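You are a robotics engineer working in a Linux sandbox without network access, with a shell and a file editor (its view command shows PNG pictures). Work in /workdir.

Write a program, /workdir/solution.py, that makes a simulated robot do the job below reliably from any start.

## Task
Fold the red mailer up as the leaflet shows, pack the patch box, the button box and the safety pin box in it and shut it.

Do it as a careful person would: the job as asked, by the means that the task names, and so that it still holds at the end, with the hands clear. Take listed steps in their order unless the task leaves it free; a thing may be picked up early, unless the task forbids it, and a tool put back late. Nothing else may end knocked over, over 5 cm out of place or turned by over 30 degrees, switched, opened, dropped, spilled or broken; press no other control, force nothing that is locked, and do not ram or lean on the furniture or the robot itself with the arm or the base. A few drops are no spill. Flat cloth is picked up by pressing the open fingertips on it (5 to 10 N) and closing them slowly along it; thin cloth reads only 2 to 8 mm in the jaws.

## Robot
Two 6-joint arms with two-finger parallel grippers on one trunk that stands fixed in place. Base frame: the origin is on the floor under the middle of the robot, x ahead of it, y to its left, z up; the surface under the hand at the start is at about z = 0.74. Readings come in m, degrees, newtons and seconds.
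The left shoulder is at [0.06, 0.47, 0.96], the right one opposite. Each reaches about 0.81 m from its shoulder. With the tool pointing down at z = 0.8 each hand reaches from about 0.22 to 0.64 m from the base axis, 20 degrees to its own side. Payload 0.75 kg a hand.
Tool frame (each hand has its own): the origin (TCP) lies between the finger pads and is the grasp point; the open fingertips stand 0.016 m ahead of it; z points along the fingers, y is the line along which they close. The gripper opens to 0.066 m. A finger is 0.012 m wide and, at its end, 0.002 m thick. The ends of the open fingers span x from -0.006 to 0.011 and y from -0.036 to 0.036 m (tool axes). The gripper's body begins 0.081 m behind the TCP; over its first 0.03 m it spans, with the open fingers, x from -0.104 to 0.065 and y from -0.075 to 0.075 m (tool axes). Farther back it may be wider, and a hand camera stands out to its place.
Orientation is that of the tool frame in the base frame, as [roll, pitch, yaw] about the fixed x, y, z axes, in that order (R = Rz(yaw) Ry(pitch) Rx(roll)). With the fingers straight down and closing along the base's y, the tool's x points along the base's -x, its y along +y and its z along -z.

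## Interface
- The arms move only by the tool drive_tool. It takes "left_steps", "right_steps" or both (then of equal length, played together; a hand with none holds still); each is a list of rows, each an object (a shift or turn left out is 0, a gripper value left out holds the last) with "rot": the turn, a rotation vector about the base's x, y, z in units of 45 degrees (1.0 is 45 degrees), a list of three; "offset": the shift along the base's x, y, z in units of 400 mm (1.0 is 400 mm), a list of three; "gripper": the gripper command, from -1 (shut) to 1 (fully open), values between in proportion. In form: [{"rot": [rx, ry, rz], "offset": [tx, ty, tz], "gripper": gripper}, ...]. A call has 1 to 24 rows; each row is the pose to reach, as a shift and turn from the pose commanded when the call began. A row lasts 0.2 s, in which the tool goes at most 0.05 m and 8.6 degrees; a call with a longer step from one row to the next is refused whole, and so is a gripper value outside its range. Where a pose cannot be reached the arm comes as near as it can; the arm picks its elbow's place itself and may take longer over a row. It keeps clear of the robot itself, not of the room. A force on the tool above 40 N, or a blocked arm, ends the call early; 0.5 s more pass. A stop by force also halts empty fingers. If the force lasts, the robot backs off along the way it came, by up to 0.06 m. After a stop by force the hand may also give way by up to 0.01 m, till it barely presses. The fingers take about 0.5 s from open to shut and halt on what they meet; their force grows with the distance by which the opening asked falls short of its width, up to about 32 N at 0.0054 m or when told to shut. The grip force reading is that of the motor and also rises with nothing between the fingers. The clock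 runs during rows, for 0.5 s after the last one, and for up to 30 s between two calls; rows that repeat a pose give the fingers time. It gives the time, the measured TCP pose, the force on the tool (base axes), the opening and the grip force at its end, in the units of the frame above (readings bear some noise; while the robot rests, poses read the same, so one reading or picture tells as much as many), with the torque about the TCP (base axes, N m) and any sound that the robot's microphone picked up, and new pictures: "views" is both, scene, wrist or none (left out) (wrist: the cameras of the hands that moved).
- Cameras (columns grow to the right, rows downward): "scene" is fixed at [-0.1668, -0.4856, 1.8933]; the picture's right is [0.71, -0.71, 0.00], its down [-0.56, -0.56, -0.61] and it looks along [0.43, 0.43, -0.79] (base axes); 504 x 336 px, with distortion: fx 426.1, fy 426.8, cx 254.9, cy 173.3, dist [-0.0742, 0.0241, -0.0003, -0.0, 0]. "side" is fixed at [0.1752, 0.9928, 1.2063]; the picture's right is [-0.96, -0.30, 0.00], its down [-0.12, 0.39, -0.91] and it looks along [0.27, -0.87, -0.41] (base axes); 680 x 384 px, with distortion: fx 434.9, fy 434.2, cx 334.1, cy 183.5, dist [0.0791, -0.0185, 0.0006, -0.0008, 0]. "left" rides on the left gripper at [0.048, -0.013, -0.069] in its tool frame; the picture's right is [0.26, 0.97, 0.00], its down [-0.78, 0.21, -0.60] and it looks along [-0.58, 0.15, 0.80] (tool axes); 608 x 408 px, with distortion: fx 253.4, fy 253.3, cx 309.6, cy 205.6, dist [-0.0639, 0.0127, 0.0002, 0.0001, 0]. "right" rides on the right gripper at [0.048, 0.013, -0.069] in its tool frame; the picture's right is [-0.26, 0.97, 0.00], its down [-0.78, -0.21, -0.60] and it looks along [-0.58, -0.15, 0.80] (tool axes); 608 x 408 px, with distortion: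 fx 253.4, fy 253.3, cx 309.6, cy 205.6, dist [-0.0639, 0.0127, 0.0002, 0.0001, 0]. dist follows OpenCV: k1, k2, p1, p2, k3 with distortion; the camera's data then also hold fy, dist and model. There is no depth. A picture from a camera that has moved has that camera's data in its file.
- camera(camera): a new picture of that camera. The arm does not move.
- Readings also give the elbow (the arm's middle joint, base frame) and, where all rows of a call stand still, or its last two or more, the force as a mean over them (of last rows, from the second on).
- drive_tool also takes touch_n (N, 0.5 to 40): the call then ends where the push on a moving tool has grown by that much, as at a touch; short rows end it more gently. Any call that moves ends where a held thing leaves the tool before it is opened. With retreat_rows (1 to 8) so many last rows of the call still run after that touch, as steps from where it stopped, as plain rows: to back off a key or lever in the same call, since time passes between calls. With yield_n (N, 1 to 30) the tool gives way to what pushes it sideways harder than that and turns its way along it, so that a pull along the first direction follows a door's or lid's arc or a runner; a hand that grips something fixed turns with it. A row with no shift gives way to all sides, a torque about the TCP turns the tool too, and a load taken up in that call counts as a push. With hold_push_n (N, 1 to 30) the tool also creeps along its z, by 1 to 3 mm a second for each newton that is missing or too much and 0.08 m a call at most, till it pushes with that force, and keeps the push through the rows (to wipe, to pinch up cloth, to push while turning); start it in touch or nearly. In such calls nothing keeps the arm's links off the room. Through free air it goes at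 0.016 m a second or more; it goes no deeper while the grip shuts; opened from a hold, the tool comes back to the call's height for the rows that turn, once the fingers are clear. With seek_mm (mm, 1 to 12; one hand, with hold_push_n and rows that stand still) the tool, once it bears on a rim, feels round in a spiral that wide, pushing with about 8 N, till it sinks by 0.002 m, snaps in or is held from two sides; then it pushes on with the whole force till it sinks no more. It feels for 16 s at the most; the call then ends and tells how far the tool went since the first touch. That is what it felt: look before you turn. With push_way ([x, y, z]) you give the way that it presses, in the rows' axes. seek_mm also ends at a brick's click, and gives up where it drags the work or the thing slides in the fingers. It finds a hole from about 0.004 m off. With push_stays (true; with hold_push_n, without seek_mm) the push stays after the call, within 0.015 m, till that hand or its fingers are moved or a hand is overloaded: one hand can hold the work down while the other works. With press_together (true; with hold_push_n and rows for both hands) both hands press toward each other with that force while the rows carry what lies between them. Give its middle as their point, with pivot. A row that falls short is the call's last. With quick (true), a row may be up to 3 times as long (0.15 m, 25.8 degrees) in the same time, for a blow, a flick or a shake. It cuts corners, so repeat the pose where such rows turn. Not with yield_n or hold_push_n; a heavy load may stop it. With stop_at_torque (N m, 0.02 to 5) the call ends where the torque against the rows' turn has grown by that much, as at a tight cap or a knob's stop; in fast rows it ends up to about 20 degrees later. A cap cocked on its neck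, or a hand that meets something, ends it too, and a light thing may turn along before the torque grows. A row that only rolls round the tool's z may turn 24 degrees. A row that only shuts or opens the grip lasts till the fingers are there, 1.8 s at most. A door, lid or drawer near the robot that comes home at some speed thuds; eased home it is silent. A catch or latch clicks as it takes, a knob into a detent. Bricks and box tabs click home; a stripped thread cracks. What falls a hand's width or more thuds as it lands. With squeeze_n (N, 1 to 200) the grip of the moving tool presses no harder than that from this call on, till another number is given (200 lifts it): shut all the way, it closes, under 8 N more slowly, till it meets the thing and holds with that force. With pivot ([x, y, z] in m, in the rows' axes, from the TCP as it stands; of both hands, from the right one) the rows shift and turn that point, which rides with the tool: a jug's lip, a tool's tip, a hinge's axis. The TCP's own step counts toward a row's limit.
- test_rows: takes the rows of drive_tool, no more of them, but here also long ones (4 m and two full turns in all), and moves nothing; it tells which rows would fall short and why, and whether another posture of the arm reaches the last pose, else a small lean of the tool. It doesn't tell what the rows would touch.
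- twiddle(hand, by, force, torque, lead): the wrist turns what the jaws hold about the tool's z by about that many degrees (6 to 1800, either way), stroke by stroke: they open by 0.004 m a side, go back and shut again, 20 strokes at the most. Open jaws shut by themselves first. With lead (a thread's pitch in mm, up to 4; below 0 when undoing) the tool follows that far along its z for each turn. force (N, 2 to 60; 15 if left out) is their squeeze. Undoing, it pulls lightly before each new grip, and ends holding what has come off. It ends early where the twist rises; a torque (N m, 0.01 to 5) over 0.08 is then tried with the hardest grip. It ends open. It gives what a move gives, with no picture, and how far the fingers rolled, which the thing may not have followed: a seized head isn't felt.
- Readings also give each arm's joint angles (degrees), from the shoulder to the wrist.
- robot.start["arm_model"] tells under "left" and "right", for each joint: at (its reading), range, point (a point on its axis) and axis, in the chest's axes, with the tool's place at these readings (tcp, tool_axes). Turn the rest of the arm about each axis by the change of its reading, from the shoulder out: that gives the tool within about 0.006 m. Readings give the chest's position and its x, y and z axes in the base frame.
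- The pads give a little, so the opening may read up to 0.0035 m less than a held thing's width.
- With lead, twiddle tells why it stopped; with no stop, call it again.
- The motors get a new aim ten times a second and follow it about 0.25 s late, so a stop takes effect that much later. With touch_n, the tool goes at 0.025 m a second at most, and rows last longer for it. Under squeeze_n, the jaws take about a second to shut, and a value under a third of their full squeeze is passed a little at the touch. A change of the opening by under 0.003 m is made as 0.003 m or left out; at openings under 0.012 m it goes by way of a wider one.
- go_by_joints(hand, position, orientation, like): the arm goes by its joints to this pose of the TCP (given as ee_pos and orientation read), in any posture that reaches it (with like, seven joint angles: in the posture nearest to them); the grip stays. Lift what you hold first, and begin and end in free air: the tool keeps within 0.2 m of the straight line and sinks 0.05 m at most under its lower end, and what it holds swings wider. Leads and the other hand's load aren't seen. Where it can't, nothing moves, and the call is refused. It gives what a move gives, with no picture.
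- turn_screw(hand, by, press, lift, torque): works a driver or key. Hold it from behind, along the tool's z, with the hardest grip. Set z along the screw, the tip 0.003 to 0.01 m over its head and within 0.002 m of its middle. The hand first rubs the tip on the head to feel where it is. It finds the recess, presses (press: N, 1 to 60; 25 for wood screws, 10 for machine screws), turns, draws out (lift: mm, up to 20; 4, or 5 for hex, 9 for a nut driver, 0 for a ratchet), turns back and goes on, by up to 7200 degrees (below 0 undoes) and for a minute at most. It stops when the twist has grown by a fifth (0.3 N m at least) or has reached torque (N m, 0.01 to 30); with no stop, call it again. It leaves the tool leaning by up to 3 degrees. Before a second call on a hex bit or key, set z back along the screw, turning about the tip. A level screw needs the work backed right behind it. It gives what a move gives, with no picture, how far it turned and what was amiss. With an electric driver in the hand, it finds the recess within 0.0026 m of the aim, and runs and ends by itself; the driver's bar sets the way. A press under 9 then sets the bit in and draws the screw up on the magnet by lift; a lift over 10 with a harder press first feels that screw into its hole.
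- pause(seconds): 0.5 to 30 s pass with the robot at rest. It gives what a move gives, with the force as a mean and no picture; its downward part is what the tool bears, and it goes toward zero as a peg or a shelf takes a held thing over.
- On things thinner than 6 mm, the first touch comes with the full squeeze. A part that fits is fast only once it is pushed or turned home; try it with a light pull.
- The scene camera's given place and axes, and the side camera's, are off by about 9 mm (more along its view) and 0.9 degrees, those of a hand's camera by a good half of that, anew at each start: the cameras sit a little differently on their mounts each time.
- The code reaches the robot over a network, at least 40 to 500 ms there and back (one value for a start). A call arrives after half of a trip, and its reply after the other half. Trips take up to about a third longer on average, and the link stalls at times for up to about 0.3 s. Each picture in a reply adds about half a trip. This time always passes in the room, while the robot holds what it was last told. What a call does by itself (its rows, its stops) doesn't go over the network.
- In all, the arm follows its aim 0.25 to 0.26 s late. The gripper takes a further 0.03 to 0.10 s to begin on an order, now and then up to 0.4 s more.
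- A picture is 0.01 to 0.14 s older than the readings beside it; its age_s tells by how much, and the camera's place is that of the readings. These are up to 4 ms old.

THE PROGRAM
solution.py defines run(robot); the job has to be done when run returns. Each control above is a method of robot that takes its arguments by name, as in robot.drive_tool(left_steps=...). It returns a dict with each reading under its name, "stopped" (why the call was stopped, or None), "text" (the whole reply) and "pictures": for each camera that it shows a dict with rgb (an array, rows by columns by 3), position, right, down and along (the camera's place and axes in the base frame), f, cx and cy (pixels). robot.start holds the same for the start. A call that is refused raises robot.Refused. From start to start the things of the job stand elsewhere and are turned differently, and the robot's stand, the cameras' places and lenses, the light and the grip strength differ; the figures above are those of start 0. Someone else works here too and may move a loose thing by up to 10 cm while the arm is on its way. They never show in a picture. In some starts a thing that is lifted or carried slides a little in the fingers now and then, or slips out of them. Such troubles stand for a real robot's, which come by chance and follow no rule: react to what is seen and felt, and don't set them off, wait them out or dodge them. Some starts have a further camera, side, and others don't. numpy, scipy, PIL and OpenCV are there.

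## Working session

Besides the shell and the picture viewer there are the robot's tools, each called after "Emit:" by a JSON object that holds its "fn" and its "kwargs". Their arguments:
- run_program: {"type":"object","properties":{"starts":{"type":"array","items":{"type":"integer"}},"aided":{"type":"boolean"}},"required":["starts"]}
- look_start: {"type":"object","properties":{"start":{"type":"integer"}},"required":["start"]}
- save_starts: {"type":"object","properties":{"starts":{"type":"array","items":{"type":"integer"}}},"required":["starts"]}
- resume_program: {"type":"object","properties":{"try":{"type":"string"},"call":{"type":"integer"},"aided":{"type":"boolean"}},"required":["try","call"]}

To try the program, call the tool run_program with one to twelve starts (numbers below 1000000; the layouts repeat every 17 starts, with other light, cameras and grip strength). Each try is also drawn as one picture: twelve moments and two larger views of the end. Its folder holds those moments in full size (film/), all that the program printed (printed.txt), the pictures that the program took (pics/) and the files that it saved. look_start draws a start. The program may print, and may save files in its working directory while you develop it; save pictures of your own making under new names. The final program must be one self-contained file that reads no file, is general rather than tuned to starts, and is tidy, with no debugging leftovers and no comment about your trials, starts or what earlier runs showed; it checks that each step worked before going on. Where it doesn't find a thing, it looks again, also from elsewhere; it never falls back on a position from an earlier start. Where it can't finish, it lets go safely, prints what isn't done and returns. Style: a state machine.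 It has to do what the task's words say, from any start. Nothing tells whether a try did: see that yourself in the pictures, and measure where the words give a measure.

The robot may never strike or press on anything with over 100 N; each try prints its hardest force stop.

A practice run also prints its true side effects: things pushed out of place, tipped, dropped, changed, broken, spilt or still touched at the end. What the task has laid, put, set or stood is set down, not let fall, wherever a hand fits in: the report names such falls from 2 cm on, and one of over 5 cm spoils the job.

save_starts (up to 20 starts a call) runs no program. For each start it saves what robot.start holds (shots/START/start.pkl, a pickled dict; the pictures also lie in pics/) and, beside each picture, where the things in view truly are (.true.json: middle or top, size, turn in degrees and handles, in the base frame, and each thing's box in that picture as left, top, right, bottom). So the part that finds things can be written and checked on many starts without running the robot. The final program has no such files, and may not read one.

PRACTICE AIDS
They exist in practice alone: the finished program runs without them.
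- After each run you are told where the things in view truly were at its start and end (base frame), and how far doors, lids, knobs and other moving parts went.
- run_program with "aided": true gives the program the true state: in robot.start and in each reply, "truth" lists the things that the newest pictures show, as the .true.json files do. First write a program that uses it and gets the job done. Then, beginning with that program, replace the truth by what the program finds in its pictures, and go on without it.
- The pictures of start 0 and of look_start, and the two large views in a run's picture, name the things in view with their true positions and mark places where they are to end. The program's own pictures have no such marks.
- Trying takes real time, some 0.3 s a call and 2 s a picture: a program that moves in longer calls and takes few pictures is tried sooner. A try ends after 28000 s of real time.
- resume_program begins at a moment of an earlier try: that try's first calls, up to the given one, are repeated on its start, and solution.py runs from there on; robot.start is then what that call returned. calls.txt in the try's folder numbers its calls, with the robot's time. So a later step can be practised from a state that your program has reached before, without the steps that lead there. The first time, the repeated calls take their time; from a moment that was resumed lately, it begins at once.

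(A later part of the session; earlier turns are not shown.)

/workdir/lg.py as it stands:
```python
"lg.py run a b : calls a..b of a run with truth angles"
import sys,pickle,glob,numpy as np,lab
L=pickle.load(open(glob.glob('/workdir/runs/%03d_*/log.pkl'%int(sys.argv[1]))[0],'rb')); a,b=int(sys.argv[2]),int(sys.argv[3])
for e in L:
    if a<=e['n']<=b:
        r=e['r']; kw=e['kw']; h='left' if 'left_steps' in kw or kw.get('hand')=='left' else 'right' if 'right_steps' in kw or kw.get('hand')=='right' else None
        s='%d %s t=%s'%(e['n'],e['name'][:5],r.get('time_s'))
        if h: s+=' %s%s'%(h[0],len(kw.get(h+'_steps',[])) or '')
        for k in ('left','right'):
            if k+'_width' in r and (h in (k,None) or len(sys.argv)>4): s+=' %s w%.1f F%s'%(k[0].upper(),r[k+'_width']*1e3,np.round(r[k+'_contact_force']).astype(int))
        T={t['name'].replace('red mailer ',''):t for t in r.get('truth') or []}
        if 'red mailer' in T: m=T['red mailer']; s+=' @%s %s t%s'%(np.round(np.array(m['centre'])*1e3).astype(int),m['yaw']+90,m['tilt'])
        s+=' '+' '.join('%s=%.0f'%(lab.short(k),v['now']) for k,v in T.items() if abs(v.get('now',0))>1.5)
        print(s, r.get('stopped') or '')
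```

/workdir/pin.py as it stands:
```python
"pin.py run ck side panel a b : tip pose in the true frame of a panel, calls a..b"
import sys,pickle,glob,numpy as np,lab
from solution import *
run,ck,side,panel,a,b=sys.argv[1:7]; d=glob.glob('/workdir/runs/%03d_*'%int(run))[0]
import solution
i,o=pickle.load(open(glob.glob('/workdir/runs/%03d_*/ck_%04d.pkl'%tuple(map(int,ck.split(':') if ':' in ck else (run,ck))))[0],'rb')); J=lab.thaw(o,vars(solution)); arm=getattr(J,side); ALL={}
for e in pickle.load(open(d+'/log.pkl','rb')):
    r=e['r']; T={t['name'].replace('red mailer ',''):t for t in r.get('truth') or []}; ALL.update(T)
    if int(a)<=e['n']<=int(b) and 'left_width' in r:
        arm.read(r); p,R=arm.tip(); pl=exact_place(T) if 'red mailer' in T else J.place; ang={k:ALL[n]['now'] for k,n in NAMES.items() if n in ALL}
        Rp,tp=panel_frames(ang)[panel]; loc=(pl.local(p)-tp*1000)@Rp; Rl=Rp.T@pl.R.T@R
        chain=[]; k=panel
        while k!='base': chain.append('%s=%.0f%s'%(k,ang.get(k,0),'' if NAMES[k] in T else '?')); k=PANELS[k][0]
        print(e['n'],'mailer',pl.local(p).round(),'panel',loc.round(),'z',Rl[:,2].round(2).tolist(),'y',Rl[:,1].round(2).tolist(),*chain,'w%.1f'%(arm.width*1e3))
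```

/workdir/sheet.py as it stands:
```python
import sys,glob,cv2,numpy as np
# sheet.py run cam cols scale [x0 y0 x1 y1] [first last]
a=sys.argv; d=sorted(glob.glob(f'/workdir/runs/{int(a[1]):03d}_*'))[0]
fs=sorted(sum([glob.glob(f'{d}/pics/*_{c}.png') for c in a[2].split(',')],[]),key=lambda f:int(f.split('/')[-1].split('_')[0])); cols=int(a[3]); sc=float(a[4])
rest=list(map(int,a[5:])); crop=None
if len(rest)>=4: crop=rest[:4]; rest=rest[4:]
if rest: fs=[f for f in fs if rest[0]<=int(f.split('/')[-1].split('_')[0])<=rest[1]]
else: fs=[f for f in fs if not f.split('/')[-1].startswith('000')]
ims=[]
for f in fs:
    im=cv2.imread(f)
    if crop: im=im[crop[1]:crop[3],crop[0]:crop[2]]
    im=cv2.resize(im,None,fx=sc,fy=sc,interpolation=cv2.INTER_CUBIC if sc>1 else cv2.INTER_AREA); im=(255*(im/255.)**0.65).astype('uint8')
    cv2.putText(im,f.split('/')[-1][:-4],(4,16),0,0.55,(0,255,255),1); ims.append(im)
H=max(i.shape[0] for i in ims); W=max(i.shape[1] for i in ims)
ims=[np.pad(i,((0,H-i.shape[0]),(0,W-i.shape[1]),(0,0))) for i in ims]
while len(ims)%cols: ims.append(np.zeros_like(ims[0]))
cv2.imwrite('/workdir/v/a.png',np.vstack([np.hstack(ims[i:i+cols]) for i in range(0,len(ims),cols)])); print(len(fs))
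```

Emit:
{"fn": "resume_program", "kwargs": {"try": "043_start0", "call": 219, "aided": true}}

```text
start 0: the program ran to its end; ended at 767 s after 179 calls; force stops 0; side effects: none; picture: runs/044_start0/film.png
truly, at the start (base frame, m): red mailer middle [0.361, 0.286, 0.741], turned -74.0 degrees; patch box middle [0.398, -0.048, 0.748], turned -84.0 degrees; red mailer inside top [0.365, 0.287, 0.743], turned -74.0 degrees; button box middle [0.298, -0.054, 0.748], turned -105.0 degrees; safety pin box middle [0.476, -0.035, 0.748], turned -108.0 degrees; red mailer front wall middle [0.27, 0.26, 0.741], turned to 0.0 degrees (shut 90.0, open 0.0); red mailer right front ear middle [0.304, 0.143, 0.741], turned to -0.0 degrees (shut 90.0, open 0.0); red mailer right outer wall middle [0.398, 0.156, 0.741], turned to -0.0 degrees (shut 90.0, open 0.0); red mailer back wall middle [0.453, 0.312, 0.741], turned to -0.0 degrees (shut 90.0, open 0.0); red mailer right inner wall middle [0.42, 0.08, 0.741], turned to 0.0 degrees (shut 90.0, open 0.0); red mailer right wall top middle [0.409, 0.118, 0.741], turned to 0.0 degrees (shut 90.0, open 0.0); red mailer left front ear middle [0.237, 0.377, 0.741], turned to -0.0 degrees (shut 90.0, open 0.0); red mailer right back ear middle [0.485, 0.195, 0.741], turned to 0.0 degrees (shut 90.0, open 0.0); red mailer left outer wall middle [0.324, 0.416, 0.741], turned to -0.0 degrees (shut 90.0, open 0.0); red mailer left back ear middle [0.418, 0.428, 0.741], turned to 0.0 degrees (shut 90.0, open 0.0); red mailer left wall top middle [0.313, 0.454, 0.741], turned to 0.0 degrees (shut 90.0, open 0.0)
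truly, at the end (base frame, m): red mailer middle [0.374, 0.009, 0.741], turned -90.0 degrees; patch box middle [0.547, -0.304, 0.748], turned 0.0 degrees; red mailer inside top [0.378, 0.009, 0.743], turned -90.0 degrees; button box middle [0.548, -0.222, 0.748], turned 0.0 degrees; safety pin box middle [0.456, -0.331, 0.748], turned 1.0 degrees; red mailer left inner wall middle [0.375, 0.223, 0.742], turned to 0.5 degrees (shut 90.0, open 0.0); red mailer right wall top middle [0.374, -0.138, 0.8], turned to 37.7 degrees (shut 90.0, open 0.0); red mailer left lid wing middle [0.468, 0.123, 0.866], turned to -1.2 degrees (shut 90.0, open 0.0); red mailer left wall top middle [0.375, 0.184, 0.742], turned to 0.4 degrees (shut 90.0, open 0.0); red mailer right inner wall middle [0.374, -0.106, 0.82], turned to 65.1 degrees (shut 90.0, open 0.0); red mailer right lid wing middle [0.467, -0.105, 0.866], turned to 0.1 degrees (shut 90.0, open 0.0); red mailer left front ear middle [0.34, 0.105, 0.778], turned to 88.1 degrees (shut 90.0, open 0.0); red mailer left outer wall middle [0.375, 0.144, 0.741], turned to -0.0 degrees (shut 90.0, open 0.0); red mailer right outer wall middle [0.374, -0.113, 0.769], turned to 48.6 degrees (shut 90.0, open 0.0); red mailer left back ear middle [0.413, 0.105, 0.78], turned to 88.8 degrees (shut 90.0, open 0.0); red mailer right front ear middle [0.34, -0.086, 0.778], turned to 89.5 degrees (shut 90.0, open 0.0)
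truly, parts that move: red mailer front wall turns from 90 (shut) to 0 (open) degrees: 0 at the start, 0 to 147.4 on the way, 87.5 at the end; red mailer right front ear turns from 90 (shut) to 0 (open) degrees: -0 at the start, -25.7 to 152.3 on the way, 89.5 at the end; red mailer right outer wall turns from 90 (shut) to 0 (open) degrees: -0 at the start, -1.7 to 90.3 on the way, 48.6 at the end; red mailer back wall turns from 90 (shut) to 0 (open) degrees: -0 at the start, -0 to 88.1 on the way, 80.9 at the end; red mailer right inner wall turns from 90 (shut) to 0 (open) degrees: 0 at the start, 0 to 113.5 on the way, 65.1 at the end; red mailer right wall top turns from 90 (shut) to 0 (open) degrees: 0 at the start, -1.3 to 69.9 on the way, 37.7 at the end; red mailer left front ear turns from 90 (shut) to 0 (open) degrees: -0 at the start, -25.7 to 150.8 on the way, 88.1 at the end; red mailer right back ear turns from 90 (shut) to 0 (open) degrees: 0 at the start, -16.6 to 154.8 on the way, 91.1 at the end
```

```bash
cd /workdir && cat runs/044*/out.txt | cut -c1-260
```

```text
[219] t=332 #8 fold the back wall
   [227] width 2.0
   [237] survey (0.437 0.165 28) err 1.2 0.5 0.1 h442/619 v0.9 back=84/0 lid=5/5
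[237] t=386 #9 lift the front edge
   [241] survey (0.436 0.165 28) err 1.7 -0.3 -0.1 h383/505 v1.1 back=84/84 lid=5/5
   [244] width 63.1
   [246] width 63.1
[249] t=415 #10 fold the front wall
   [255] width 2.4
   [263] survey (0.440 0.166 29) err 4.5 -1.1 -1.9 h623/821 v1.0 front=87/87 back=83/82 lid=4/5
[263] t=450 #11 shift the tray
   [268] width 2.2
   [274] survey (0.377 0.011 1) err 1.6 1.2 -0.1 h612/760 v0.9 front=87/87 back=80/80 lid=5/5
[274] t=474 #12 fold the left front ear
   [289] survey (0.377 0.011 1) err 0.4 0.8 -0.4 h385/783 v1.0 front=87/78 back=80/80 lid=5/5 lfe=84/88
[289] t=510 #13 fold the left back ear
   [298] survey (0.376 0.010 1) err 1.3 0.9 -0.1 h436/846 v1.0 front=86/78 back=72/72 lid=4/5 lbe=91/89
[298] t=534 #14 fold the right front ear
   [315] survey (0.376 0.010 1) err 1.9 1.1 0.0 h488/783 v1.0 front=79/78 back=72/72 lid=5/5 rfe=90/90
[315] t=576 #15 fold the right back ear
   [324] survey (0.376 0.010 1) err 2.2 1.4 -0.0 h589/868 v0.9 front=78/78 back=71/71 lid=5/5 rbe=92/91
[324] t=600 #16 lean the lid back
   [326] width 1.8
   [334] survey (0.375 0.010 1) err 2.1 1.8 -0.8 h582/859 v0.9 front=78/78 back=81/81 lid=-14/-14
[334] t=622 #17 right the front wall
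   [342] survey (0.374 0.010 0) err 2.9 1.1 -0.5 h558/855 v1.0 front=88/88 back=82/81 lid=-15/-14
[342] t=636 #18 lift the right edge
   [347] survey (0.374 0.010 0) err 3.1 0.2 -0.4 h407/682 v0.8 front=87/88 back=81/81 lid=-14/-14
   [350] width 61.6
   [352] width 61.6
[356] t=666 #19 raise the right wall
   [360] width 2.0
   [362] width 1.8
[363] t=687 #20 roll the right wall
   [368] width 8.1
[372] t=709 #21 lock the right wall
   [379] survey (0.374 0.009 0) err 3.1 0.5 -0.0 h356/784 v1.1 front=88/88 back=81/81 lid=-14/-14 ro=90/48 rt=90/38 ri=90/65
   FAILED lock the right wall front=88 back=81 lid=-14 lfe=88 lbe=89 rfe=90 rbe=89 ro=48 rt=38 ri=65
[379] t=724 #21 lock the right wall
   [390] survey (0.374 0.009 0) err 2.6 0.5 -0.1 h351/783 v1.1 front=88/88 back=81/81 lid=-14/-14 ro=90/49 rt=90/38 ri=90/65
   FAILED lock the right wall front=88 back=81 lid=-14 lfe=88 lbe=89 rfe=90 rbe=91 ro=49 rt=38 ri=65
[390] t=747 #21 lock the right wall
Stopped while trying to lock the right wall: the right hand cannot reach [ 0.3 -0.1  0.9]
   FAILED lock the right wall front=88 back=81 lid=-14 lfe=88 lbe=89 rfe=90 rbe=91 ro=49 rt=38 ri=65
[392] t=752 #21 lock the right wall
Stopped while trying to lock the right wall: the right hand cannot reach [ 0.3 -0.1  0.9]
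   FAILED lock the right wall front=88 back=81 lid=-14 lfe=88 lbe=89 rfe=90 rbe=91 ro=49 rt=38 ri=65
Gave up: could not lock the right wall. Not done: lock the right wall, lift the left edge, raise the left wall, roll the left wall, lock the left wall, pack the patch box, stow the patch box, pack the button box, stow the button box, pack the safety pin box, s
real time 711 s
```

```bash
cd /workdir && python3 lg.py 44 324 380 | cut -c1-200 | grep -v camer; python3 pin.py 44 324 right base 326 330; python3 pin.py 44 363 right base 364 376; sed -n 92,126p exp_job.py
```

```text
325 go_by t=603.6 r R w0.0 F[-5  0  1] @[376  10 741] 1.0 t0 lfe=88 lbe=89 front=78 back=71 rbe=91 
326 drive t=606.7 r8 R w1.8 F[-3 -2  1] @[376  10 741] 1.0 t0 lfe=88 lbe=89 front=78 rbe=91 back=71 lid=5 
327 drive t=609.1 r8 R w2.2 F[-1  0  3] @[375  10 741] 0.0 t0 lfe=88 lbe=89 front=78 back=85 rbe=91 lid=-33 
328 pause t=613.8 L w65.6 F[ 1 -1 22] R w2.2 F[0 2 2] @[374  10 741] 0.0 t0 lfe=88 lbe=89 front=78 back=85 rbe=91 lid=-34 
329 drive t=616.4 r9 R w1.8 F[-4 -4  3] @[374  10 741] 0.0 t0 lfe=88 lbe=89 front=78 back=88 rbe=91 lid=-14 
330 drive t=618.7 r7 R w39.8 F[ 3  1 -3] @[374  10 741] 0.0 t0 lfe=88 lbe=89 front=78 back=81 
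331 go_by t=620.7 r R w39.8 F[3 2 0] @[374  10 741] 0.0 t0 lfe=88 lbe=89 front=78 back=81 lid=-14 rfe=90 
332 pause t=621.9 L w65.6 F[ 0  0 21] R w39.8 F[4 2 1] @[374  10 741] 0.0 t0 lfe=88 lbe=89 front=78 back=81 lid=-14 rfe=90 
335 go_by t=625.5 r R w39.8 F[0 0 1] @[374  10 741] 0.0 t0 lfe=88 lbe=89 rfe=90 front=78 back=81 
336 drive t=627.7 r6 R w0.0 F[ 0 -2  2] @[374  10 741] 0.0 t0 lfe=88 rfe=90 lbe=89 front=78 back=81 rbe=91 
337 drive t=630.4 r10 R w0.0 F[ 2  1 -3] @[374  10 741] 0.0 t0 lfe=88 rfe=90 lbe=89 front=88 rbe=91 back=81 
338 drive t=632.2 r5 R w0.0 F[ 2  2 -3] @[374  10 741] 0.0 t0 lfe=88 lbe=89 rfe=90 front=88 back=81 
339 go_by t=634.6 r R w0.0 F[-1  0 -2] @[374  10 741] 0.0 t0 lfe=88 lbe=89 front=88 back=81 lid=-14 rfe=90 
340 pause t=635.8 L w65.6 F[ 1  0 22] R w0.0 F[ 1  1 -2] @[374  10 741] 0.0 t0 lfe=88 lbe=89 front=88 back=81 lid=-14 rfe=90 
343 go_by t=638.4 r R w0.0 F[-3 -4  1] @[374  10 741] 0.0 t0 lfe=88 lbe=89 front=88 back=81 
344 drive t=640.0 r4 R w65.6 F[1 1 0] @[374  10 741] 0.0 t0 lfe=88 lbe=89 front=88 back=81 rfe=90 
345 pause t=641.2 L w65.6 F[ 0  0 22] R w65.6 F[0 1 2] @[374  10 741] 0.0 t0 lfe=88 lbe=89 front=88 back=81 rfe=90 
348 drive t=644.2 r7 R w65.6 F[1 1 2] @[374  10 741] 0.0 t0 lfe=88 lbe=89 front=88 back=81 rfe=90 
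349 drive t=646.1 r6 R w65.8 F[ 2  0 16] @[374  10 742] 0.0 t0 lfe=88 lbe=89 front=88 back=81 rfe=90 
350 drive t=648.1 r6 R w61.6 F[-2 -5 16] @[374  10 741] 0.0 t0 lfe=88 lbe=89 front=88 back=81 rfe=90 
351 drive t=651.7 r14 R w61.6 F[-5 -7 18] @[374  10 741] 0.0 t0 ri=34 lfe=88 lbe=89 front=88 rfe=90 rbe=91 back=81 
352 pause t=658.5 L w65.8 F[ 1  0 22] R w61.6 F[-5 -7 18] @[374  10 741] 0.0 t0 ri=34 lfe=88 lbe=89 front=88 rfe=91 rbe=91 back=81 
353 drive t=660.2 r5 R w55.2 F[-1 -3  6] @[375  10 741] 0.0 t0 ri=18 lfe=88 lbe=89 front=88 back=81 rfe=90 rbe=91 
354 drive t=662.2 r6 R w66.0 F[ 0  0 -2] @[375  10 741] 0.0 t0 lfe=88 ri=16 lbe=89 front=88 rfe=90 rbe=91 back=81 
355 drive t=664.0 r5 R w66.0 F[4 3 0] @[375  10 741] 0.0 t0 lfe=88 lbe=89 ri=16 front=88 back=81 rfe=90 
356 drive t=665.6 r4 R w66.0 F[-1  0 -3] @[375  10 741] 0.0 t0 lfe=88 lbe=89 front=88 ri=16 back=81 
357 go_by t=668.2 r R w66.0 F[ 3  1 -1] @[375  10 741] 0.0 t0 lfe=88 lbe=89 ri=16 front=88 back=81 
358 drive t=669.8 r4 R w66.0 F[-3  0  1] @[375  10 741] 0.0 t0 lfe=88 lbe=89 ri=16 front=88 back=81 
359 drive t=671.9 r7 R w66.0 F[-3 -3  2] @[375  10 741] 0.0 t0 lfe=88 ri=16 lbe=89 front=88 back=81 rfe=90 
360 drive t=674.6 r10 R w2.0 F[-1  3 -3] @[375  10 741] 0.0 t0 lfe=88 ri=26 lbe=89 rt=7 front=88 ro=7 back=81 rfe=90 
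361 drive t=679.2 r19 R w1.8 F[-4 -5 -4] @[374   9 742] 0.0 t0 lfe=88 ri=11 lbe=89 front=88 rfe=90 ro=89 rbe=91 
362 pause t=682.9 L w66.0 F[-1 -1 22] R w1.8 F[-3 -4 -3] @[375   9 742] 0.0 t1 lfe=88 ri=11 lbe=89 front=88 rfe=90 ro=89 rbe=91 
363 drive t=686.7 r12 R w29.9 F[ 0  0 -2] @[374   8 742] 0.0 t0 lfe=88 lbe=89 ri=14 front=88 back=81 ro=47 
364 go_by t=688.9 r R w29.9 F[1 2 1] @[374   8 742] 0.0 t0 lfe=88 lbe=89 ri=14 front=88 back=81 ro=47 
365 drive t=690.8 r5 R w66.0 F[-2  0  2] @[374   8 742] 0.0 t0 lfe=88 lbe=89 ri=14 front=88 back=81 ro=47 
366 drive t=695.2 r18 R w65.8 F[-2 -3  1] @[374   8 742] 0.0 t0 lfe=88 rt=8 ri=26 lbe=89 rfe=90 ro=90 rbe=91 front=88 
367 drive t=699.3 r17 R w30.8 F[-2 -4  3] @[374   9 741] 0.0 t0 rfe=90 ri=88 ro=90 lfe=88 rt=70 rbe=92 lbe=89 front=88 back=81 
368 drive t=701.1 r5 R w8.1 F[2 3 0] @[374   9 742] 0.0 t0 rfe=90 ro=90 ri=111 lfe=88 rt=69 rbe=90 lbe=89 front=88 back=82 
369 drive t=702.8 r5 R w9.0 F[ 3  5 -1] @[374   9 742] 0.0 t0 rfe=90 ro=90 ri=112 lfe=88 rt=67 rbe=90 lbe=89 front=88 back=82 
370 drive t=705.0 r5 R w9.2 F[-1  0  5] @[374   9 741] 0.0 t0 rfe=90 ro=90 ri=114 lfe=88 rt=66 rbe=90 lbe=89 front=88 back=82 
371 drive t=706.9 r4 R w24.2 F[0 1 2] @[374   9 741] 0.0 t0 rfe=90 ro=90 ri=110 lfe=88 rt=64 rbe=90 lbe=89 front=88 back=82 
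372 drive t=709.0 r7 R w40.3 F[ 0 -1 -2] @[374   9 742] 0.0 t0 lfe=88 ri=65 lbe=89 rt=38 rfe=90 front=88 ro=51 rbe=88 
373 drive t=713.7 r20 R w0.0 F[0 1 2] @[374   9 741] 0.0 t0 lfe=88 ri=72 lbe=89 rfe=90 rt=40 ro=49 rbe=88 front=88 
374 drive t=716.1 r8 R w0.0 F[ 2  5 24] @[374   9 741] 0.0 t0 lfe=88 ri=78 rfe=90 lbe=89 rt=39 ro=51 rbe=94 front=88 
375 drive t=718.8 r10 R w0.0 F[ 0  0 -2] @[374   9 742] 0.0 t0 lfe=88 lbe=89 ri=65 rt=38 rfe=90 front=88 ro=48 rbe=89 
376 go_by t=722.6 r R w0.0 F[4 3 0] @[374   9 742] 0.0 t0 lfe=88 lbe=89 front=88 back=81 rt=38 ri=65 
377 pause t=723.8 L w65.8 F[ 0 -1 22] R w0.0 F[3 2 0] @[374   9 742] 0.0 t0 lfe=88 lbe=89 front=88 back=81 rt=38 ri=65 
380 drive t=728.8 r17 R w0.0 F[-2 -2  0] @[374   9 742] 0.0 t0 lfe=88 lbe=89 ri=65 front=88 rt=38 back=81 rfe=90 
326 mailer [ 100. -120.  135.] panel [ 100. -120.  135.] z [-0.06, 0.97, -0.25] y [-0.97, 0.0, 0.24] w1.8
327 mailer [ 108. -120.  127.] panel [ 108. -120.  127.] z [-0.17, 0.97, -0.18] y [-0.75, -0.0, 0.66] w2.2
328 mailer [ 110. -120.  126.] panel [ 110. -120.  126.] z [-0.17, 0.97, -0.19] y [-0.75, -0.01, 0.66] w2.2
329 mailer [  82. -120.  138.] panel [  82. -120.  138.] z [-0.07, 0.97, -0.24] y [-0.97, -0.01, 0.26] w1.8
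330 mailer [  81. -209.  135.] panel [  81. -209.  135.] z [-0.08, 0.96, -0.25] y [-0.97, -0.02, 0.25] w39.8
364 mailer [ -22. -252.   98.] panel [ -22. -252.   98.] z [0.12, 0.81, -0.57] y [0.0, 0.58, 0.82] w29.9
365 mailer [ -23. -231.   85.] panel [ -23. -231.   85.] z [0.12, 0.84, -0.53] y [0.0, 0.53, 0.85] w66.0
366 mailer [-22. -98.  97.] panel [-22. -98.  97.] z [0.13, 0.66, -0.74] y [-0.0, 0.75, 0.67] w65.8
367 mailer [-21. -83.  23.] panel [-21. -83.  23.] z [0.13, 0.06, -0.99] y [0.0, 1.0, 0.06] w30.8
368 mailer [-22. -94.  22.] panel [-22. -94.  22.] z [0.12, -0.0, -0.99] y [0.0, 1.0, -0.0] w8.1
369 mailer [-22. -94.  22.] panel [-22. -94.  22.] z [0.12, -0.0, -0.99] y [0.0, 1.0, -0.0] w9.0
370 mailer [-20. -94.  17.] panel [-20. -94.  17.] z [0.13, 0.0, -0.99] y [0.0, 1.0, 0.0] w9.2
371 mailer [-21. -95.  15.] panel [-21. -95.  15.] z [0.13, 0.0, -0.99] y [0.0, 1.0, 0.0] w24.2
372 mailer [-24. -91. 110.] panel [-24. -91. 110.] z [0.12, 0.01, -0.99] y [-0.0, 1.0, 0.0] w40.3
373 mailer [-22. -91.  85.] panel [-22. -91.  85.] z [-0.0, 0.0, -1.0] y [1.0, -0.01, -0.0] w0.0
374 mailer [-22. -88.  79.] panel [-22. -88.  79.] z [0.01, 0.02, -1.0] y [1.0, -0.01, 0.01] w0.0
375 mailer [-21. -93. 120.] panel [-21. -93. 120.] z [-0.0, -0.0, -1.0] y [1.0, -0.01, -0.0] w0.0
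376 mailer [ -27. -213.  185.] panel [ -27. -213.  185.] z [0.0, 0.5, -0.87] y [-1.0, 0.0, 0.0] w0.0
def side_wall(J,arm,X=-10,lean=18,stage=0):
    rig=J.rig; s=-arm.sign; o,t,i=('lr'[s<0]+k for k in 'oti'); Q=rot(EY,-lean)
    def show(tag,cam='scene',**k): J.truth('   %s %s %s w=%.1f'%(tag,J.where(arm),J.place.R.T@arm.force,arm.width*1000),cam,**k)
    def jaws(p,tilt,g,end):
        "end: +1 puts the upper fingertip at p, -1 the lower one"
        R=rot(EX,-s*tilt)@Q@aim(-90*s,0,-90*s); c=A([0,-s*cosd(tilt),sind(tilt)])
        return J.place.at(A(p)-end*c*g/2),J.place.R@R,g/1000
    def pinch(a,b,g=0,off=0,r=52): return jaws(on(i,(X,s*(178.2+r),1.5+off),**{o:a,i:b}),90-a-b,g,0)
    if stage==0:
        rig.go(arm,*J.pose((0,s*230,110),-90*s,30,0,OPEN)); rig.jump(arm,*J.pose((0,s*215,70),-90*s,2,90*s)[:2])
        lever(J,arm,i,(0,s*248.5),90*s,90*s,0,34,wait=6); show('levered',**{i:13})
        rig.go(arm,*J.pose((0,s*230,110),-90*s,0,90*s,OPEN)); rig.jump(arm,*jaws((X,s*265,60),45,66,-1)[:2]); print(arm.q)
        rig.move({arm:[jaws((X,s*260,20),52,66,-1),jaws((X,s*256,6),54,66,-1),jaws((X,s*232,6),54,66,-1)]},step=.01)
        rig.move({arm:[pinch(0,34,50,23),pinch(0,40,12,4),pinch(2,41)]},step=.005); show('pinch',**{i:41})
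        rig.move({arm:[pinch(15,33),pinch(30,25),pinch(45,20),pinch(60,15),pinch(75,11),pinch(90,8)]},step=.012); show('up',**{o:90,i:8})
        rig.robot.pause(seconds=3)
        rig.move({arm:[pinch(70,10),pinch(50,12),pinch(50,12,30),pinch(50,12,30,r=95)]},step=.015); show('free',**{o:50,i:12})
        rig.move({arm:[jaws((X,s*235,125),55,66,1)]}); lab.save(J,'H')
    def roll(a,psi,tilt):
        r=np.interp(psi,(92,145),(52,59)); U=on(i,(X,s*(178.2+r),-.5),**{o:a,t:psi/2,i:psi/2}); d=np.interp(psi,(120,160),(103.5,101))-s*U[1]
        return jaws(U,tilt,66 if psi<100 else min(66,d/cosd(tilt)),1)
    rig.move({arm:[jaws((X,s*215,112),58,66,1)]})
    for a,psi,tilt in ((50,12,58),(70,25,52),(86,50,40),(90,70,27),(90,92,17),(90,120,14),(90,145,9),(90,160,3)):
        rig.move({arm:[roll(a,psi,tilt)]},step=.008); show('roll %d %d'%(a,psi),None,**{o:a,t:psi/2,i:psi/2})
    rig.move({arm:[jaws((X,s*92,18),0,14,0),jaws((X,s*95,21),0,0,0),jaws((X,s*95,21),0,0,0)]}); show('squeeze',**{t:90,i:90}); J.truth('',arm.side)
    rig.move({arm:[jaws((X,s*95,21),0,0,0)]*3},squeeze_n=4); show('eased',None)
    rig.move({arm:[jaws((X,s*95,14),0,0,0)]},step=.003,squeeze_n=4); show('down',None); J.truth('',arm.side)
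    rig.move({arm:[jaws((X,s*95,14),0,24,0)]*2},squeeze_n=200); show('open',None)
    rig.move({arm:[jaws((X,s*92,14),0,40,0),jaws((X,s*92,100),0,40,0)]}); show('off'); home(J,arm)
def nudge(J,arm,wall):
    rig=J.rig; s=-arm.sign; (X0,X1,X2),Y,z={'back':((112,38,85),138,138),'front':((-95,-63,-80),89,48)}[wall]
    def at(X,back=0):
        p,R,g,f=J.pose((X,s*Y,z),s*(-95 if wall=='back' else -90),56); return p-R[:,2]*back/1000,R,g,f
    rig.move({arm:[at(X0,60),at(X0)]}); rig.move({arm:[at(X1)]},step=.008); J.truth('nudged %s %s'%(J.where(arm),J.place.R.T@arm.force),'scene',**{wall:87})
    rig.move({arm:[at(X2)]},step=.006); rig.move({arm:[at(X2,60)]}); J.truth('   ','scene')
```

```bash
cd /workdir && for r in 037 038 039 040; do echo == $r; grep -n -E "roll 90 1[246]|squeeze|eased|down|open|off|home|click" runs/${r}_*/out.txt | cut -c1-250; done; python3 sheet.py 44 right 3 0.7 2>&1 | tail -1; ls runs/044*/pics | tail -12
```

```text
== 037
8:[269]    down [ -0.1 250.3   0.3] [ 2.6 -0.9 19. ] w=64.2 at [-2.  1.  2.] yaw +1 tilt 0 front=87 back=83 lfe=90 lbe=87 rfe=-11 rbe=-12
23:[298]    roll 90 120 [-23.2  78.2  49.7] [-2.1  3.1  3.1] w=51.5 at [-3. -0.  1.] yaw +1 tilt 0 front=87 back=83 lfe=92 lbe=91 lo=90 lt=73 rfe=-11 rbe=-12 li=51
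26:[304]    squeeze [-23.4  91.   39.2] [-3.   3.6  5.4] w=16.5 at [-2. -0.  1.] yaw +1 tilt 0 front=87 back=84 lfe=89 lbe=89 lo=89 lt=85 rfe=-11 rbe=-12 li=83
28:[307]    open [-23.7  90.7  39.3] [ 1.1 -2.2  0.7] w=24.4 at [-2. -0.  1.] yaw +1 tilt 0 front=87 back=84 lfe=89 lo=89 lt=82 rfe=-11 rbe=-12 li=80
29:[310]    squeeze low [-24.2  94.6  19.4] [-1.3  2.9 12.2] w=8.1 at [-2. -1.  1.] yaw +1 tilt 0 front=86 back=84 lfe=90 lo=90 lt=70 rfe=-11 rbe=-12 li=110
31:[313]    off [-26.5  91.2 101.4] [ 0.2 -0.8 -1.8] w=40.3 at [-2. -1.  1.] yaw +1 tilt 0 front=86 lfe=89 lbe=88 lo=52 lt=49 rfe=-11 rbe=-12 li=62
== 038
7:[294]    roll 90 120 [-23.5  70.9  47.4] [-2.3  3.3  1.3] w=62.7 at [-0. -0.  1.] yaw +0 tilt 0 front=87 back=83 lfe=90 lbe=90 lo=90 lt=71 rfe=-11 rbe=-12 li=43
8:[295]    roll 90 145 [-24.4  77.8  28.7] [-2.2  3.1  2.9] w=45.5 at [-0. -0.  1.] yaw +0 tilt 0 front=87 back=84 lfe=90 lbe=90 lo=90 lt=83 rfe=-11 rbe=-12 li=58
9:[296]    roll 90 160 [-23.6  84.5  23.8] [-1.2  4.   2.9] w=30.4 at [-0. -0.  1.] yaw +0 tilt 0 front=87 back=84 lfe=90 lbe=90 lo=90 lt=88 rfe=-11 rbe=-12 li=70
10:[298]    squeeze [-23.5  95.   25.3] [ 3.  -4.7 -5.7] w=8.1 at [-0. -1.  1.] yaw +0 tilt 0 front=87 back=84 lfe=90 lbe=90 lo=90 lt=70 rfe=-11 rbe=-12 li=110
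12:[300]    eased [-24.   95.   25.4] [ 2.8 -3.6 -6.2] w=9.0 at [-0. -1.  2.] yaw +0 tilt 0 front=87 back=84 lfe=90 lo=90 lt=70 rfe=-11 rbe=-12 li=110
13:[301]    down [-23.4  95.   19.2] [0.3 0.1 5.9] w=9.5 at [-0. -1.  1.] yaw +0 tilt 0 front=87 back=84 lfe=90 lo=90 lt=78 rfe=-11 rbe=-12 li=103
15:[303]    open [-23.8  94.3  18.7] [ 1.4 -1.6 -0.6] w=24.2 at [-0. -1.  1.] yaw +0 tilt 0 front=87 back=84 lfe=90 lo=90 lt=77 rfe=-11 rbe=-12 li=102
16:[305]    off [-25.1  91.7  99.8] [ 0.4  0.3 -1.6] w=40.3 at [-0. -1.  1.] yaw +0 tilt 0 front=87 back=84 lfe=90 lo=90 lt=77 rfe=-11 rbe=-12 li=102
== 039
5:   [314] heard: click, click
== 040
14:[351]    down [  -1.  -250.4   -0. ] [ 3.5  2.2 20.4] w=64.2 at [0. 0. 2.] yaw -0 tilt 0 front=88 lfe=90 lo=90 lt=83 rfe=90 rbe=89 li=97
29:[375]    roll 90 120 [-24.1 -72.6  47. ] [-2.3 -3.2  3.6] w=62.9 at [0. 0. 1.] yaw -0 tilt 0 front=88 back=88 lfe=90 lo=90 lt=84 rfe=90 rbe=90 ro=90 rt=68 li=96 ri=47
30:[376]    roll 90 145 [-25.1 -77.9  27.2] [-2.6 -3.1  2.2] w=45.5 at [0. 0. 1.] yaw -0 tilt 0 front=88 back=88 lfe=90 lo=90 lt=84 rfe=89 rbe=89 ro=89 rt=95 li=96 ri=47
31:[377]    roll 90 160 [-24.5 -83.   22.3] [-1.9 -2.5  1.9] w=31.9 at [0. 0. 1.] yaw -0 tilt 0 front=88 back=88 lfe=90 lo=90 lt=84 rfe=90 rbe=90 ro=90 rt=99 li=96 ri=58
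32:[379]    squeeze [-24.3 -93.1  25.1] [ 4.3  8.3 -1.6] w=8.1 at [0. 1. 1.] yaw -0 tilt 0 front=88 lfe=90 lo=90 lt=85 rfe=90 rbe=90 ro=90 rt=72 li=96 ri=108
34:[381]    eased [-24.5 -93.2  25.1] [ 4.2  8.1 -3.6] w=9.0 at [0. 1. 2.] yaw -0 tilt 0 front=88 back=88 lfe=90 lo=90 lt=85 rfe=90 ro=90 rt=72 li=96 ri=108
35:   [382] heard: click, click
36:[382]    down [-23.2 -93.   19.2] [-0.6  0.5  6.6] w=9.5 at [0. 1. 1.] yaw -0 tilt 0 front=89 back=89 lfe=90 lo=90 lt=85 rfe=90 ro=90 rt=80 li=96 ri=100
38:[384]    open [-25.  -95.9  13.5] [0.5 0.3 1.5] w=24.2 at [0. 1. 1.] yaw -0 tilt 0 front=89 back=89 lfe=90 lo=90 lt=85 rfe=90 ro=90 rt=80 li=96 ri=99
39:[386]    off [-26.1 -91.4  99.7] [-0.8 -1.3 -2.3] w=40.3 at [0. 1. 1.] yaw -0 tilt 0 front=89 lfe=90 lo=90 lt=85 rfe=90 ro=90 rt=80 li=96 ri=99 rw=1.2
40:[388]    home [-25.1 -92.9  75.3] [ 2.8  3.8 25.9] at [0. 1. 1.] yaw -0 tilt 0 front=89 lfe=90 lo=90 lt=85 rfe=90 ro=90 rt=90 li=96 ri=90 rw=1.2
7
391_scene.json
391_scene.png
392_right.json
392_right.png
425_scene.json
425_scene.png
426_right.json
426_right.png
436_scene.json
436_scene.png
437_right.json
437_right.png
```

```bash
cd /workdir && for r in 030 031 036 037 ; do echo == $r; grep -n -E "back=|back " runs/${r}_*/out.txt | cut -c1-220 | head -22; done
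```

```text
== 030
7:[152]    free [-50.1  54.2  27.4] [-6.1  5.  -2.5] w=65.6 at [15. -4. 19.] yaw -4 tilt 7 front=-1.1 back=-0.7 rfe=0.9 ro=2.0 rt=2.5 ri=2.1
8:[153]  at [16. -5. 20.] yaw -4 tilt 7 front=-1.1 back=-0.7 rfe=1.0 ro=2.2 rt=2.5 ri=2.3
12:[160]    carry 15 [183.9 114.6  55. ] [ 4.5 -2.5 -3.6] w2.0 at [ 5.  1. 10.] yaw -1 tilt 4 back=8 lid=6 rfe=1.3 rbe=1.3 ro=1.9 rt=0.8 tuck=0.7 lw=31 ri=0.9
13:[162]    carry 40 [154.  119.7  98. ] [ 4.7 -0.6 -4.2] w2.0 at [-1.  1. 15.] yaw +1 tilt 4 back=28 lid=11 rfe=1.3 rbe=1.3 ro=-1.5 rt=2.3 tuck=0.7 lw=22 ri=3.0
14:[164]    carry 70 [ 98.8 122.1 131.1] [ 2.2 -1.4 -0.1] w2.0 at [-2.  2. 12.] yaw +1 tilt 2 back=64 lid=6 rfe=1.3 rbe=1.3 ro=-2.2 rt=2.1 lw=14 ri=2.6
== 031
1:[182]  at [-9.  3.  2.] yaw +3 tilt 0 back=84 lid=7 rfe=1.3 rbe=-12 lw=-2.3
2:[183]  at [0. 0. 2.] yaw +0 tilt 0 back=84 lid=7 rfe=1.3 rbe=-12 lw=-2.3
4:[187]    down [-68.1   2.5] [-134.1    0.4] F[-0.5 -4.  21.5] w=66.0 g=0 at [0. 0. 2.] yaw +0 tilt 0 back=84 rfe=1.3 rbe=-12 rw=1.3
5:[188]    shut [-68.6   2.7] [-129.3    0.5] F[-1.4  4.2 15.5] w=60.7 g=9 at [0. 0. 2.] yaw +0 tilt 0 back=84 rfe=1.3 rbe=-12 rw=1.3
6:[189]    lift [-69.5   2.7] [-123.8   11.6] F[ 0.2  1.5 12.3] w=55.0 g=0 at [0. 0. 2.] yaw +0 tilt 0 back=84 rfe=1.3 rbe=-12 rw=1.3
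7:[190]    free at [-0. -0.  2.] yaw +0 tilt 0 back=84 rfe=1.3 rbe=-12 rw=1.3
9:[196]    down [-68.5   2.6] [-134.5    0.1] F[-0.5 -1.7 16.8] w=66.0 g=0 at [-0. -0.  2.] yaw +0 tilt 0 back=84 rfe=1.3 rbe=-12 rw=1.3
10:[197]    shut [-68.6   2.7] [-129.4    0.3] F[ 0.5 -3.4 16.3] w=60.9 g=10 at [-0. -0.  2.] yaw +0 tilt 0 back=84 rfe=1.3 rbe=-12 rw=1.3
11:[198]    lift [-68.1   4.7] [-128.2   14.3] F[-0.2  3.1 11. ] w=60.9 g=9 at [-0. -0.  2.] yaw +0 tilt 0 front=11 back=84 rfe=1.3 rbe=-12 rw=1.3
12:[199]    free at [0. 1. 2.] yaw +0 tilt 0 back=84 rfe=1.3 rbe=-12 rw=1.3
14:[205]    down [-68.3   2.6] [-134.     0.4] F[-0.4 -1.9 18.2] w=65.8 g=0 at [0. 0. 2.] yaw +0 tilt 0 back=84 rfe=1.3 rbe=-12 rw=1.3
15:[206]    shut [-68.9   2.5] [-129.3    0.3] F[-2.8  3.2 14.5] w=60.5 g=15 at [-0. -1.  2.] yaw +0 tilt 0 back=84 rfe=1.3 rbe=-12 rw=1.3
16:[207]    lift [-68.6   4.8] [-128.4   14.3] F[-1.5  1.9 14.4] w=60.5 g=14 at [0. 0. 2.] yaw +0 tilt 0 front=11 back=84 rfe=1.3 rbe=-12 rw=1.3
17:[208]    free at [0. 0. 2.] yaw +0 tilt 0 back=84 rfe=1.3 rbe=-12 rw=1.3
19:[214]    down [-69.    2.6] [-135.     0.4] F[-0.1 -1.7 17. ] w=66.0 g=0 at [0. 0. 2.] yaw +0 tilt 0 back=84 rfe=1.3 rbe=-12 rw=1.3
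20:[215]    shut [-68.9   2.7] [-129.2    0.7] F[-2.7  8.2 15.7] w=60.3 g=8 at [0. 0. 2.] yaw +0 tilt 0 back=84 rfe=1.3 rbe=-12 rw=1.3
21:[216]    lift [-68.3   4.7] [-127.9   14.1] F[-1.7  4.5 10.7] w=60.3 g=9 at [0. 0. 2.] yaw +0 tilt 0 front=11 back=84 rfe=1.3 rbe=-12 rw=1.3
22:[217]    free at [0. 0. 2.] yaw +0 tilt 0 back=84 rfe=1.3 rbe=-12 rw=1.3
24:[223]    down [-70.2   4.2] [-136.     2.4] F[-0.6 -1.7 14.7] w=65.8 g=0 at [0. 0. 2.] yaw +0 tilt 0 back=84 rfe=1.3 rbe=-12 rw=1.3
25:[224]    shut [-70.5   4.3] [-129.1    2.5] F[-2.3  8.1 16.3] w=58.7 g=9 at [0. 0. 2.] yaw +0 tilt 0 back=84 rfe=1.3 rbe=-12 rw=1.3
26:[225]    lift [-70.    4.6] [-124.7   13.5] F[-1.4  4.6  9.5] w=55.4 g=0 at [0. 0. 2.] yaw +0 tilt 0 back=84 rfe=1.3 rbe=-12 rw=1.3
27:[226]    free at [0. 0. 2.] yaw +0 tilt 0 back=84 rfe=1.3 rbe=-12 rw=1.3
== 036
1:[252] nudged [ 38.6 137.5 137.4] [ 5.  -1.3 -2.1] at [-0. -0.  2.] yaw +0 tilt 0 front=78 back=92 lfe=90 lbe=88 rfe=-11 rbe=-12 lw=11 rw=1.3
2:[255]     at [-0. -0.  1.] yaw +0 tilt 0 front=78 back=88 lid=9 lfe=90 rfe=-11 rbe=-12 lw=2.6 rw=1.3
3:[258] nudged [-63.2  89.3  49. ] [-2.6  2.6  2.7] at [-0. -0.  1.] yaw +0 tilt 0 front=91 back=88 lfe=90 lbe=87 rfe=-11 rbe=-12 lw=2.6
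4:[261]     at [-0. -0.  1.] yaw +0 tilt 0 front=87 back=88 lfe=90 lbe=87 rfe=-11 rbe=-12
6:[267]    down [ -0.5 250.9   0.3] [ 1.5  1.  19.1] w=63.8 at [-0. -0.  2.] yaw +0 tilt 0 front=87 back=88 lfe=90 lbe=87 rfe=-11 rbe=-12
7:[268]    shut [ -0.6 248.3   1.1] [-3.1  6.3 15.9] w=60.5 at [-0. -0.  2.] yaw +0 tilt 0 front=87 back=88 lfe=90 lbe=87 rfe=-11 rbe=-12 li=0.7
8:[269]    lift [ -0.8 185.3   7.9] [-3.9  6.  16.7] w=60.5 at [-0. -0.  2.] yaw +0 tilt 0 front=87 back=88 lfe=90 lbe=87 lt=0.7 rfe=-11 rbe=-12 li=33
9:[272]    free [  0.5 174.7  33.4] [-0.2  0.3 -1.4] w=66.0 at [-0. -0.  2.] yaw +0 tilt 0 front=87 back=88 lfe=90 lbe=87 lt=-1.5 rfe=-11 rbe=-12 li=12
10:[273]    levered [  0.5 206.5  42. ] [-0.2  0.3 -1.4] w=66.0 at [-0. -0.  2.] yaw +0 tilt 0 front=87 back=88 lfe=90 lbe=87 lt=-1.5 rfe=-11 rbe=-12 li=12
12:[278]    pinch [-25.7 213.3  41.5] [-0.6 -4.2 -3.2] w=2.0 at [-0. -0.  2.] yaw +0 tilt 0 front=87 back=88 lfe=90 lo=7 lt=7 rfe=-11 rbe=-12 li=27
13:[280]    up [-25.5  94.4 128.4] [-3.   6.6 -4.7] w=1.8 at [-0. -0.  2.] yaw +0 tilt 0 front=87 back=62 lfe=90 lo=88 lt=-0.7 rfe=-11 rbe=-10 lw=88 li=12
14:[283]    free [-24.5 195.1 146.4] [-0.3 -0.1 -2.5] w=29.9 at [-0. -0.  1.] yaw +0 tilt 0 front=87 back=63 lo=46 lt=-0.9 rfe=-11 rbe=-9 lw=49 li=13
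16:[286]    roll 50 12 [-24.5 183.3  67.5] [-1.9  1.1  1.8] w=65.6 at [-0. -0.  1.] yaw +0 tilt 0 front=87 back=63 lfe=90 lbe=87 lo=51 rfe=-11 rbe=-9 li=14
17:[288]    roll 70 25 [-24.7 137.4  87.5] [ 0.3  1.1 -1.9] w=65.6 at [-0. -0.  1.] yaw +0 tilt 0 front=87 back=63 lfe=90 lbe=87 lo=74 lt=1.6 rfe=-11 rbe=-9 li=17
19:[292]    roll 90 70 [-23.4  78.8  72.6] [-0.3  2.8 -0.7] w=65.6 at [-0. -0.  1.] yaw +0 tilt 0 front=87 back=63 lfe=91 lbe=92 lo=90 lt=29 rfe=-11 rbe=-9 li=38
20:[294]    roll 90 92 [-23.6  76.3  60.2] [-4.8  8.1  7.8] w=63.4 at [-0. -0.  1.] yaw +0 tilt 0 front=87 back=63 lfe=95 lbe=93 lo=90 lt=39 rfe=-11 rbe=-9 li=50
21:[296]    roll 90 120 [-22.7  78.4  50.2] [-3.5  3.9  5. ] w=48.6 at [-0. -0.  1.] yaw +0 tilt 0 front=87 back=63 lfe=95 lbe=95 lo=90 lt=50 rfe=-11 rbe=-9 li=67
22:[298]    roll 90 150 [-21.9  83.   47.1] [-5.2  9.4 12. ] w=33.0 at [-0. -0.  1.] yaw +0 tilt 0 front=87 back=63 lfe=90 lbe=91 lo=90 lt=34 rfe=-11 rbe=-9 li=104
23:[300]    roll 90 170 [-21.6  85.   48.1] [-4.3  7.1 13.9] w=28.6 at [-0. -0.  1.] yaw +0 tilt 0 front=87 back=63 lfe=90 lbe=90 lo=90 lt=32 rfe=-11 rbe=-9 li=111
24:[302]    squeeze [-21.6  85.3  48.4] [-3.4  3.3 14.3] w=27.9 at [-0. -0.  1.] yaw +0 tilt 0 front=87 back=64 lfe=90 lbe=90 lo=90 lt=33 rfe=-11 rbe=-9 li=111
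25:[303]  at [-0. -0.  1.] yaw +0 tilt 0 front=87 back=64 lfe=90 lbe=90 lo=90 lt=33 rfe=-11 rbe=-9 li=111
27:[306]    open [-21.9  85.1  48.9] [-3.5  7.5  5.6] w=28.4 at [-0. -0.  1.] yaw +0 tilt 0 front=87 back=64 lfe=90 lbe=90 lo=90 lt=33 rfe=-11 rbe=-9 li=111
== 037
1:[251]    pinch [ 84.6 120.8 133.7] [-2.6  0.7  1.2] at [-0. -0.  1.] yaw +0 tilt 0 front=78 back=77 lid=6 lbe=88 rfe=-11 rbe=-12 tuck=0.7
2:[253]    bent [108.2 124.6 120.7] [-0.3  0.4 -0.1] at [-3.  1.  2.] yaw +1 tilt 0 front=78 back=79 lid=-28 lbe=87 rfe=-11 rbe=-12 tuck=0.7 lw=1.2
3:[256]    free [ 78.8 182.4 134.8] [ 2.7 -0.6 -1.7] at [-3.  1.  2.] yaw +1 tilt 0 front=78 back=83 lbe=87 rfe=-11 rbe=-12 rw=1.3
5:[260] nudged [-65.5  89.3  48.1] [-6.5  6.7  5.9] at [-2.  1.  1.] yaw +1 tilt 0 front=92 back=83 lfe=90 lbe=87 rfe=-11 rbe=-12
6:[263]     at [-2.  1.  2.] yaw +1 tilt 0 front=87 back=83 lfe=90 lbe=87 rfe=-11 rbe=-12
8:[269]    down [ -0.1 250.3   0.3] [ 2.6 -0.9 19. ] w=64.2 at [-2.  1.  2.] yaw +1 tilt 0 front=87 back=83 lfe=90 lbe=87 rfe=-11 rbe=-12
9:[270]    shut [ -0.2 248.9   0.6] [-2.2  4.3 14.8] w=62.5 at [-2.  1.  2.] yaw +1 tilt 0 front=87 back=83 lfe=90 lbe=87 rfe=-11 rbe=-12
10:[271]    lift [ -0.4 184.1   6.7] [-4.9  6.9 16.6] w=62.5 at [-2.  1.  2.] yaw +1 tilt 0 front=87 back=83 lfe=90 lbe=89 lt=1.1 rfe=-11 rbe=-12 li=33
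11:[274]    free [  0.4 173.5  35.4] [-0.1  0.8 -1.7] w=66.0 at [-2.  1.  2.] yaw +1 tilt 0 front=87 back=83 lfe=90 lbe=88 lt=-1.5 rfe=-11 rbe=-12 li=12
12:[275]    levered [  0.4 205.4  43.9] [-0.1  0.8 -1.7] w=66.0 at [-2.  1.  2.] yaw +1 tilt 0 front=87 back=83 lfe=90 lbe=88 lt=-1.5 rfe=-11 rbe=-12 li=12
14:[280]    pinch [-25.5 212.9  42.1] [-0.4 -3.8 -3.7] w=2.0 at [-2.  1.  2.] yaw +1 tilt 0 front=87 back=83 lfe=90 lo=7 lt=7 rfe=-11 rbe=-12 li=27
15:[282]    up [-25.1  94.2 128.6] [-1.8  6.4 -5.8] w=2.0 at [-3.  1.  2.] yaw +1 tilt 0 front=87 back=83 lfe=90 lo=89 lt=-0.9 rfe=-11 rbe=-12 li=11
16:[285]    free [-24.4 194.4 145.8] [ 0.3  0.2 -2.7] w=29.9 at [-3.  1.  1.] yaw +1 tilt 0 front=87 back=83 lo=47 lt=-1.2 rfe=-11 rbe=-12 li=12
18:[288]    roll 50 12 [-25.1 183.9  68.5] [-1.6  1.4  1.7] w=65.8 at [-3.  1.  1.] yaw +1 tilt 0 front=87 back=83 lfe=90 lbe=88 lo=51 rfe=-11 rbe=-12 li=14
19:[290]    roll 70 25 [-25.2 136.6  87.7] [-0.2  0.9 -2.8] w=65.8 at [-3.  1.  1.] yaw +1 tilt 0 front=87 back=83 lfe=90 lbe=88 lo=74 lt=1.5 rfe=-11 rbe=-12 li=17
21:[294]    roll 90 70 [-23.1  80.2  72.2] [-0.2  2.1 -0.7] w=65.8 at [-3.  1.  1.] yaw +1 tilt 0 front=87 back=83 lfe=90 lbe=90 lo=90 lt=30 rfe=-11 rbe=-12 li=37
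22:[296]    roll 90 92 [-22.9  77.5  59.6] [-4.3  8.7  7.3] w=62.5 at [-3.  1.  1.] yaw +1 tilt 0 front=87 back=83 lfe=90 lbe=90 lo=90 lt=44 rfe=-11 rbe=-12 li=46
23:[298]    roll 90 120 [-23.2  78.2  49.7] [-2.1  3.1  3.1] w=51.5 at [-3. -0.  1.] yaw +1 tilt 0 front=87 back=83 lfe=92 lbe=91 lo=90 lt=73 rfe=-11 rbe=-12 li=51
24:[300]    roll 90 150 [-23.6  84.5  41.6] [-2.8  4.6  3.6] w=30.8 at [-3. -0.  1.] yaw +1 tilt 0 front=87 back=83 lfe=90 lbe=90 lo=90 lt=81 rfe=-11 rbe=-12 li=65
25:[302]    roll 90 170 [-23.4  90.   38.9] [-1.4  3.6  3. ] w=18.3 at [-2. -0.  1.] yaw +1 tilt 0 front=87 back=84 lfe=90 lbe=90 lo=90 lt=84 rfe=-11 rbe=-12 li=82
26:[304]    squeeze [-23.4  91.   39.2] [-3.   3.6  5.4] w=16.5 at [-2. -0.  1.] yaw +1 tilt 0 front=87 back=84 lfe=89 lbe=89 lo=89 lt=85 rfe=-11 rbe=-12 li=83
27:[305]  at [-2. -0.  1.] yaw +1 tilt 0 front=87 back=84 lfe=89 lo=89 lt=84 rfe=-11 rbe=-12 li=83
```

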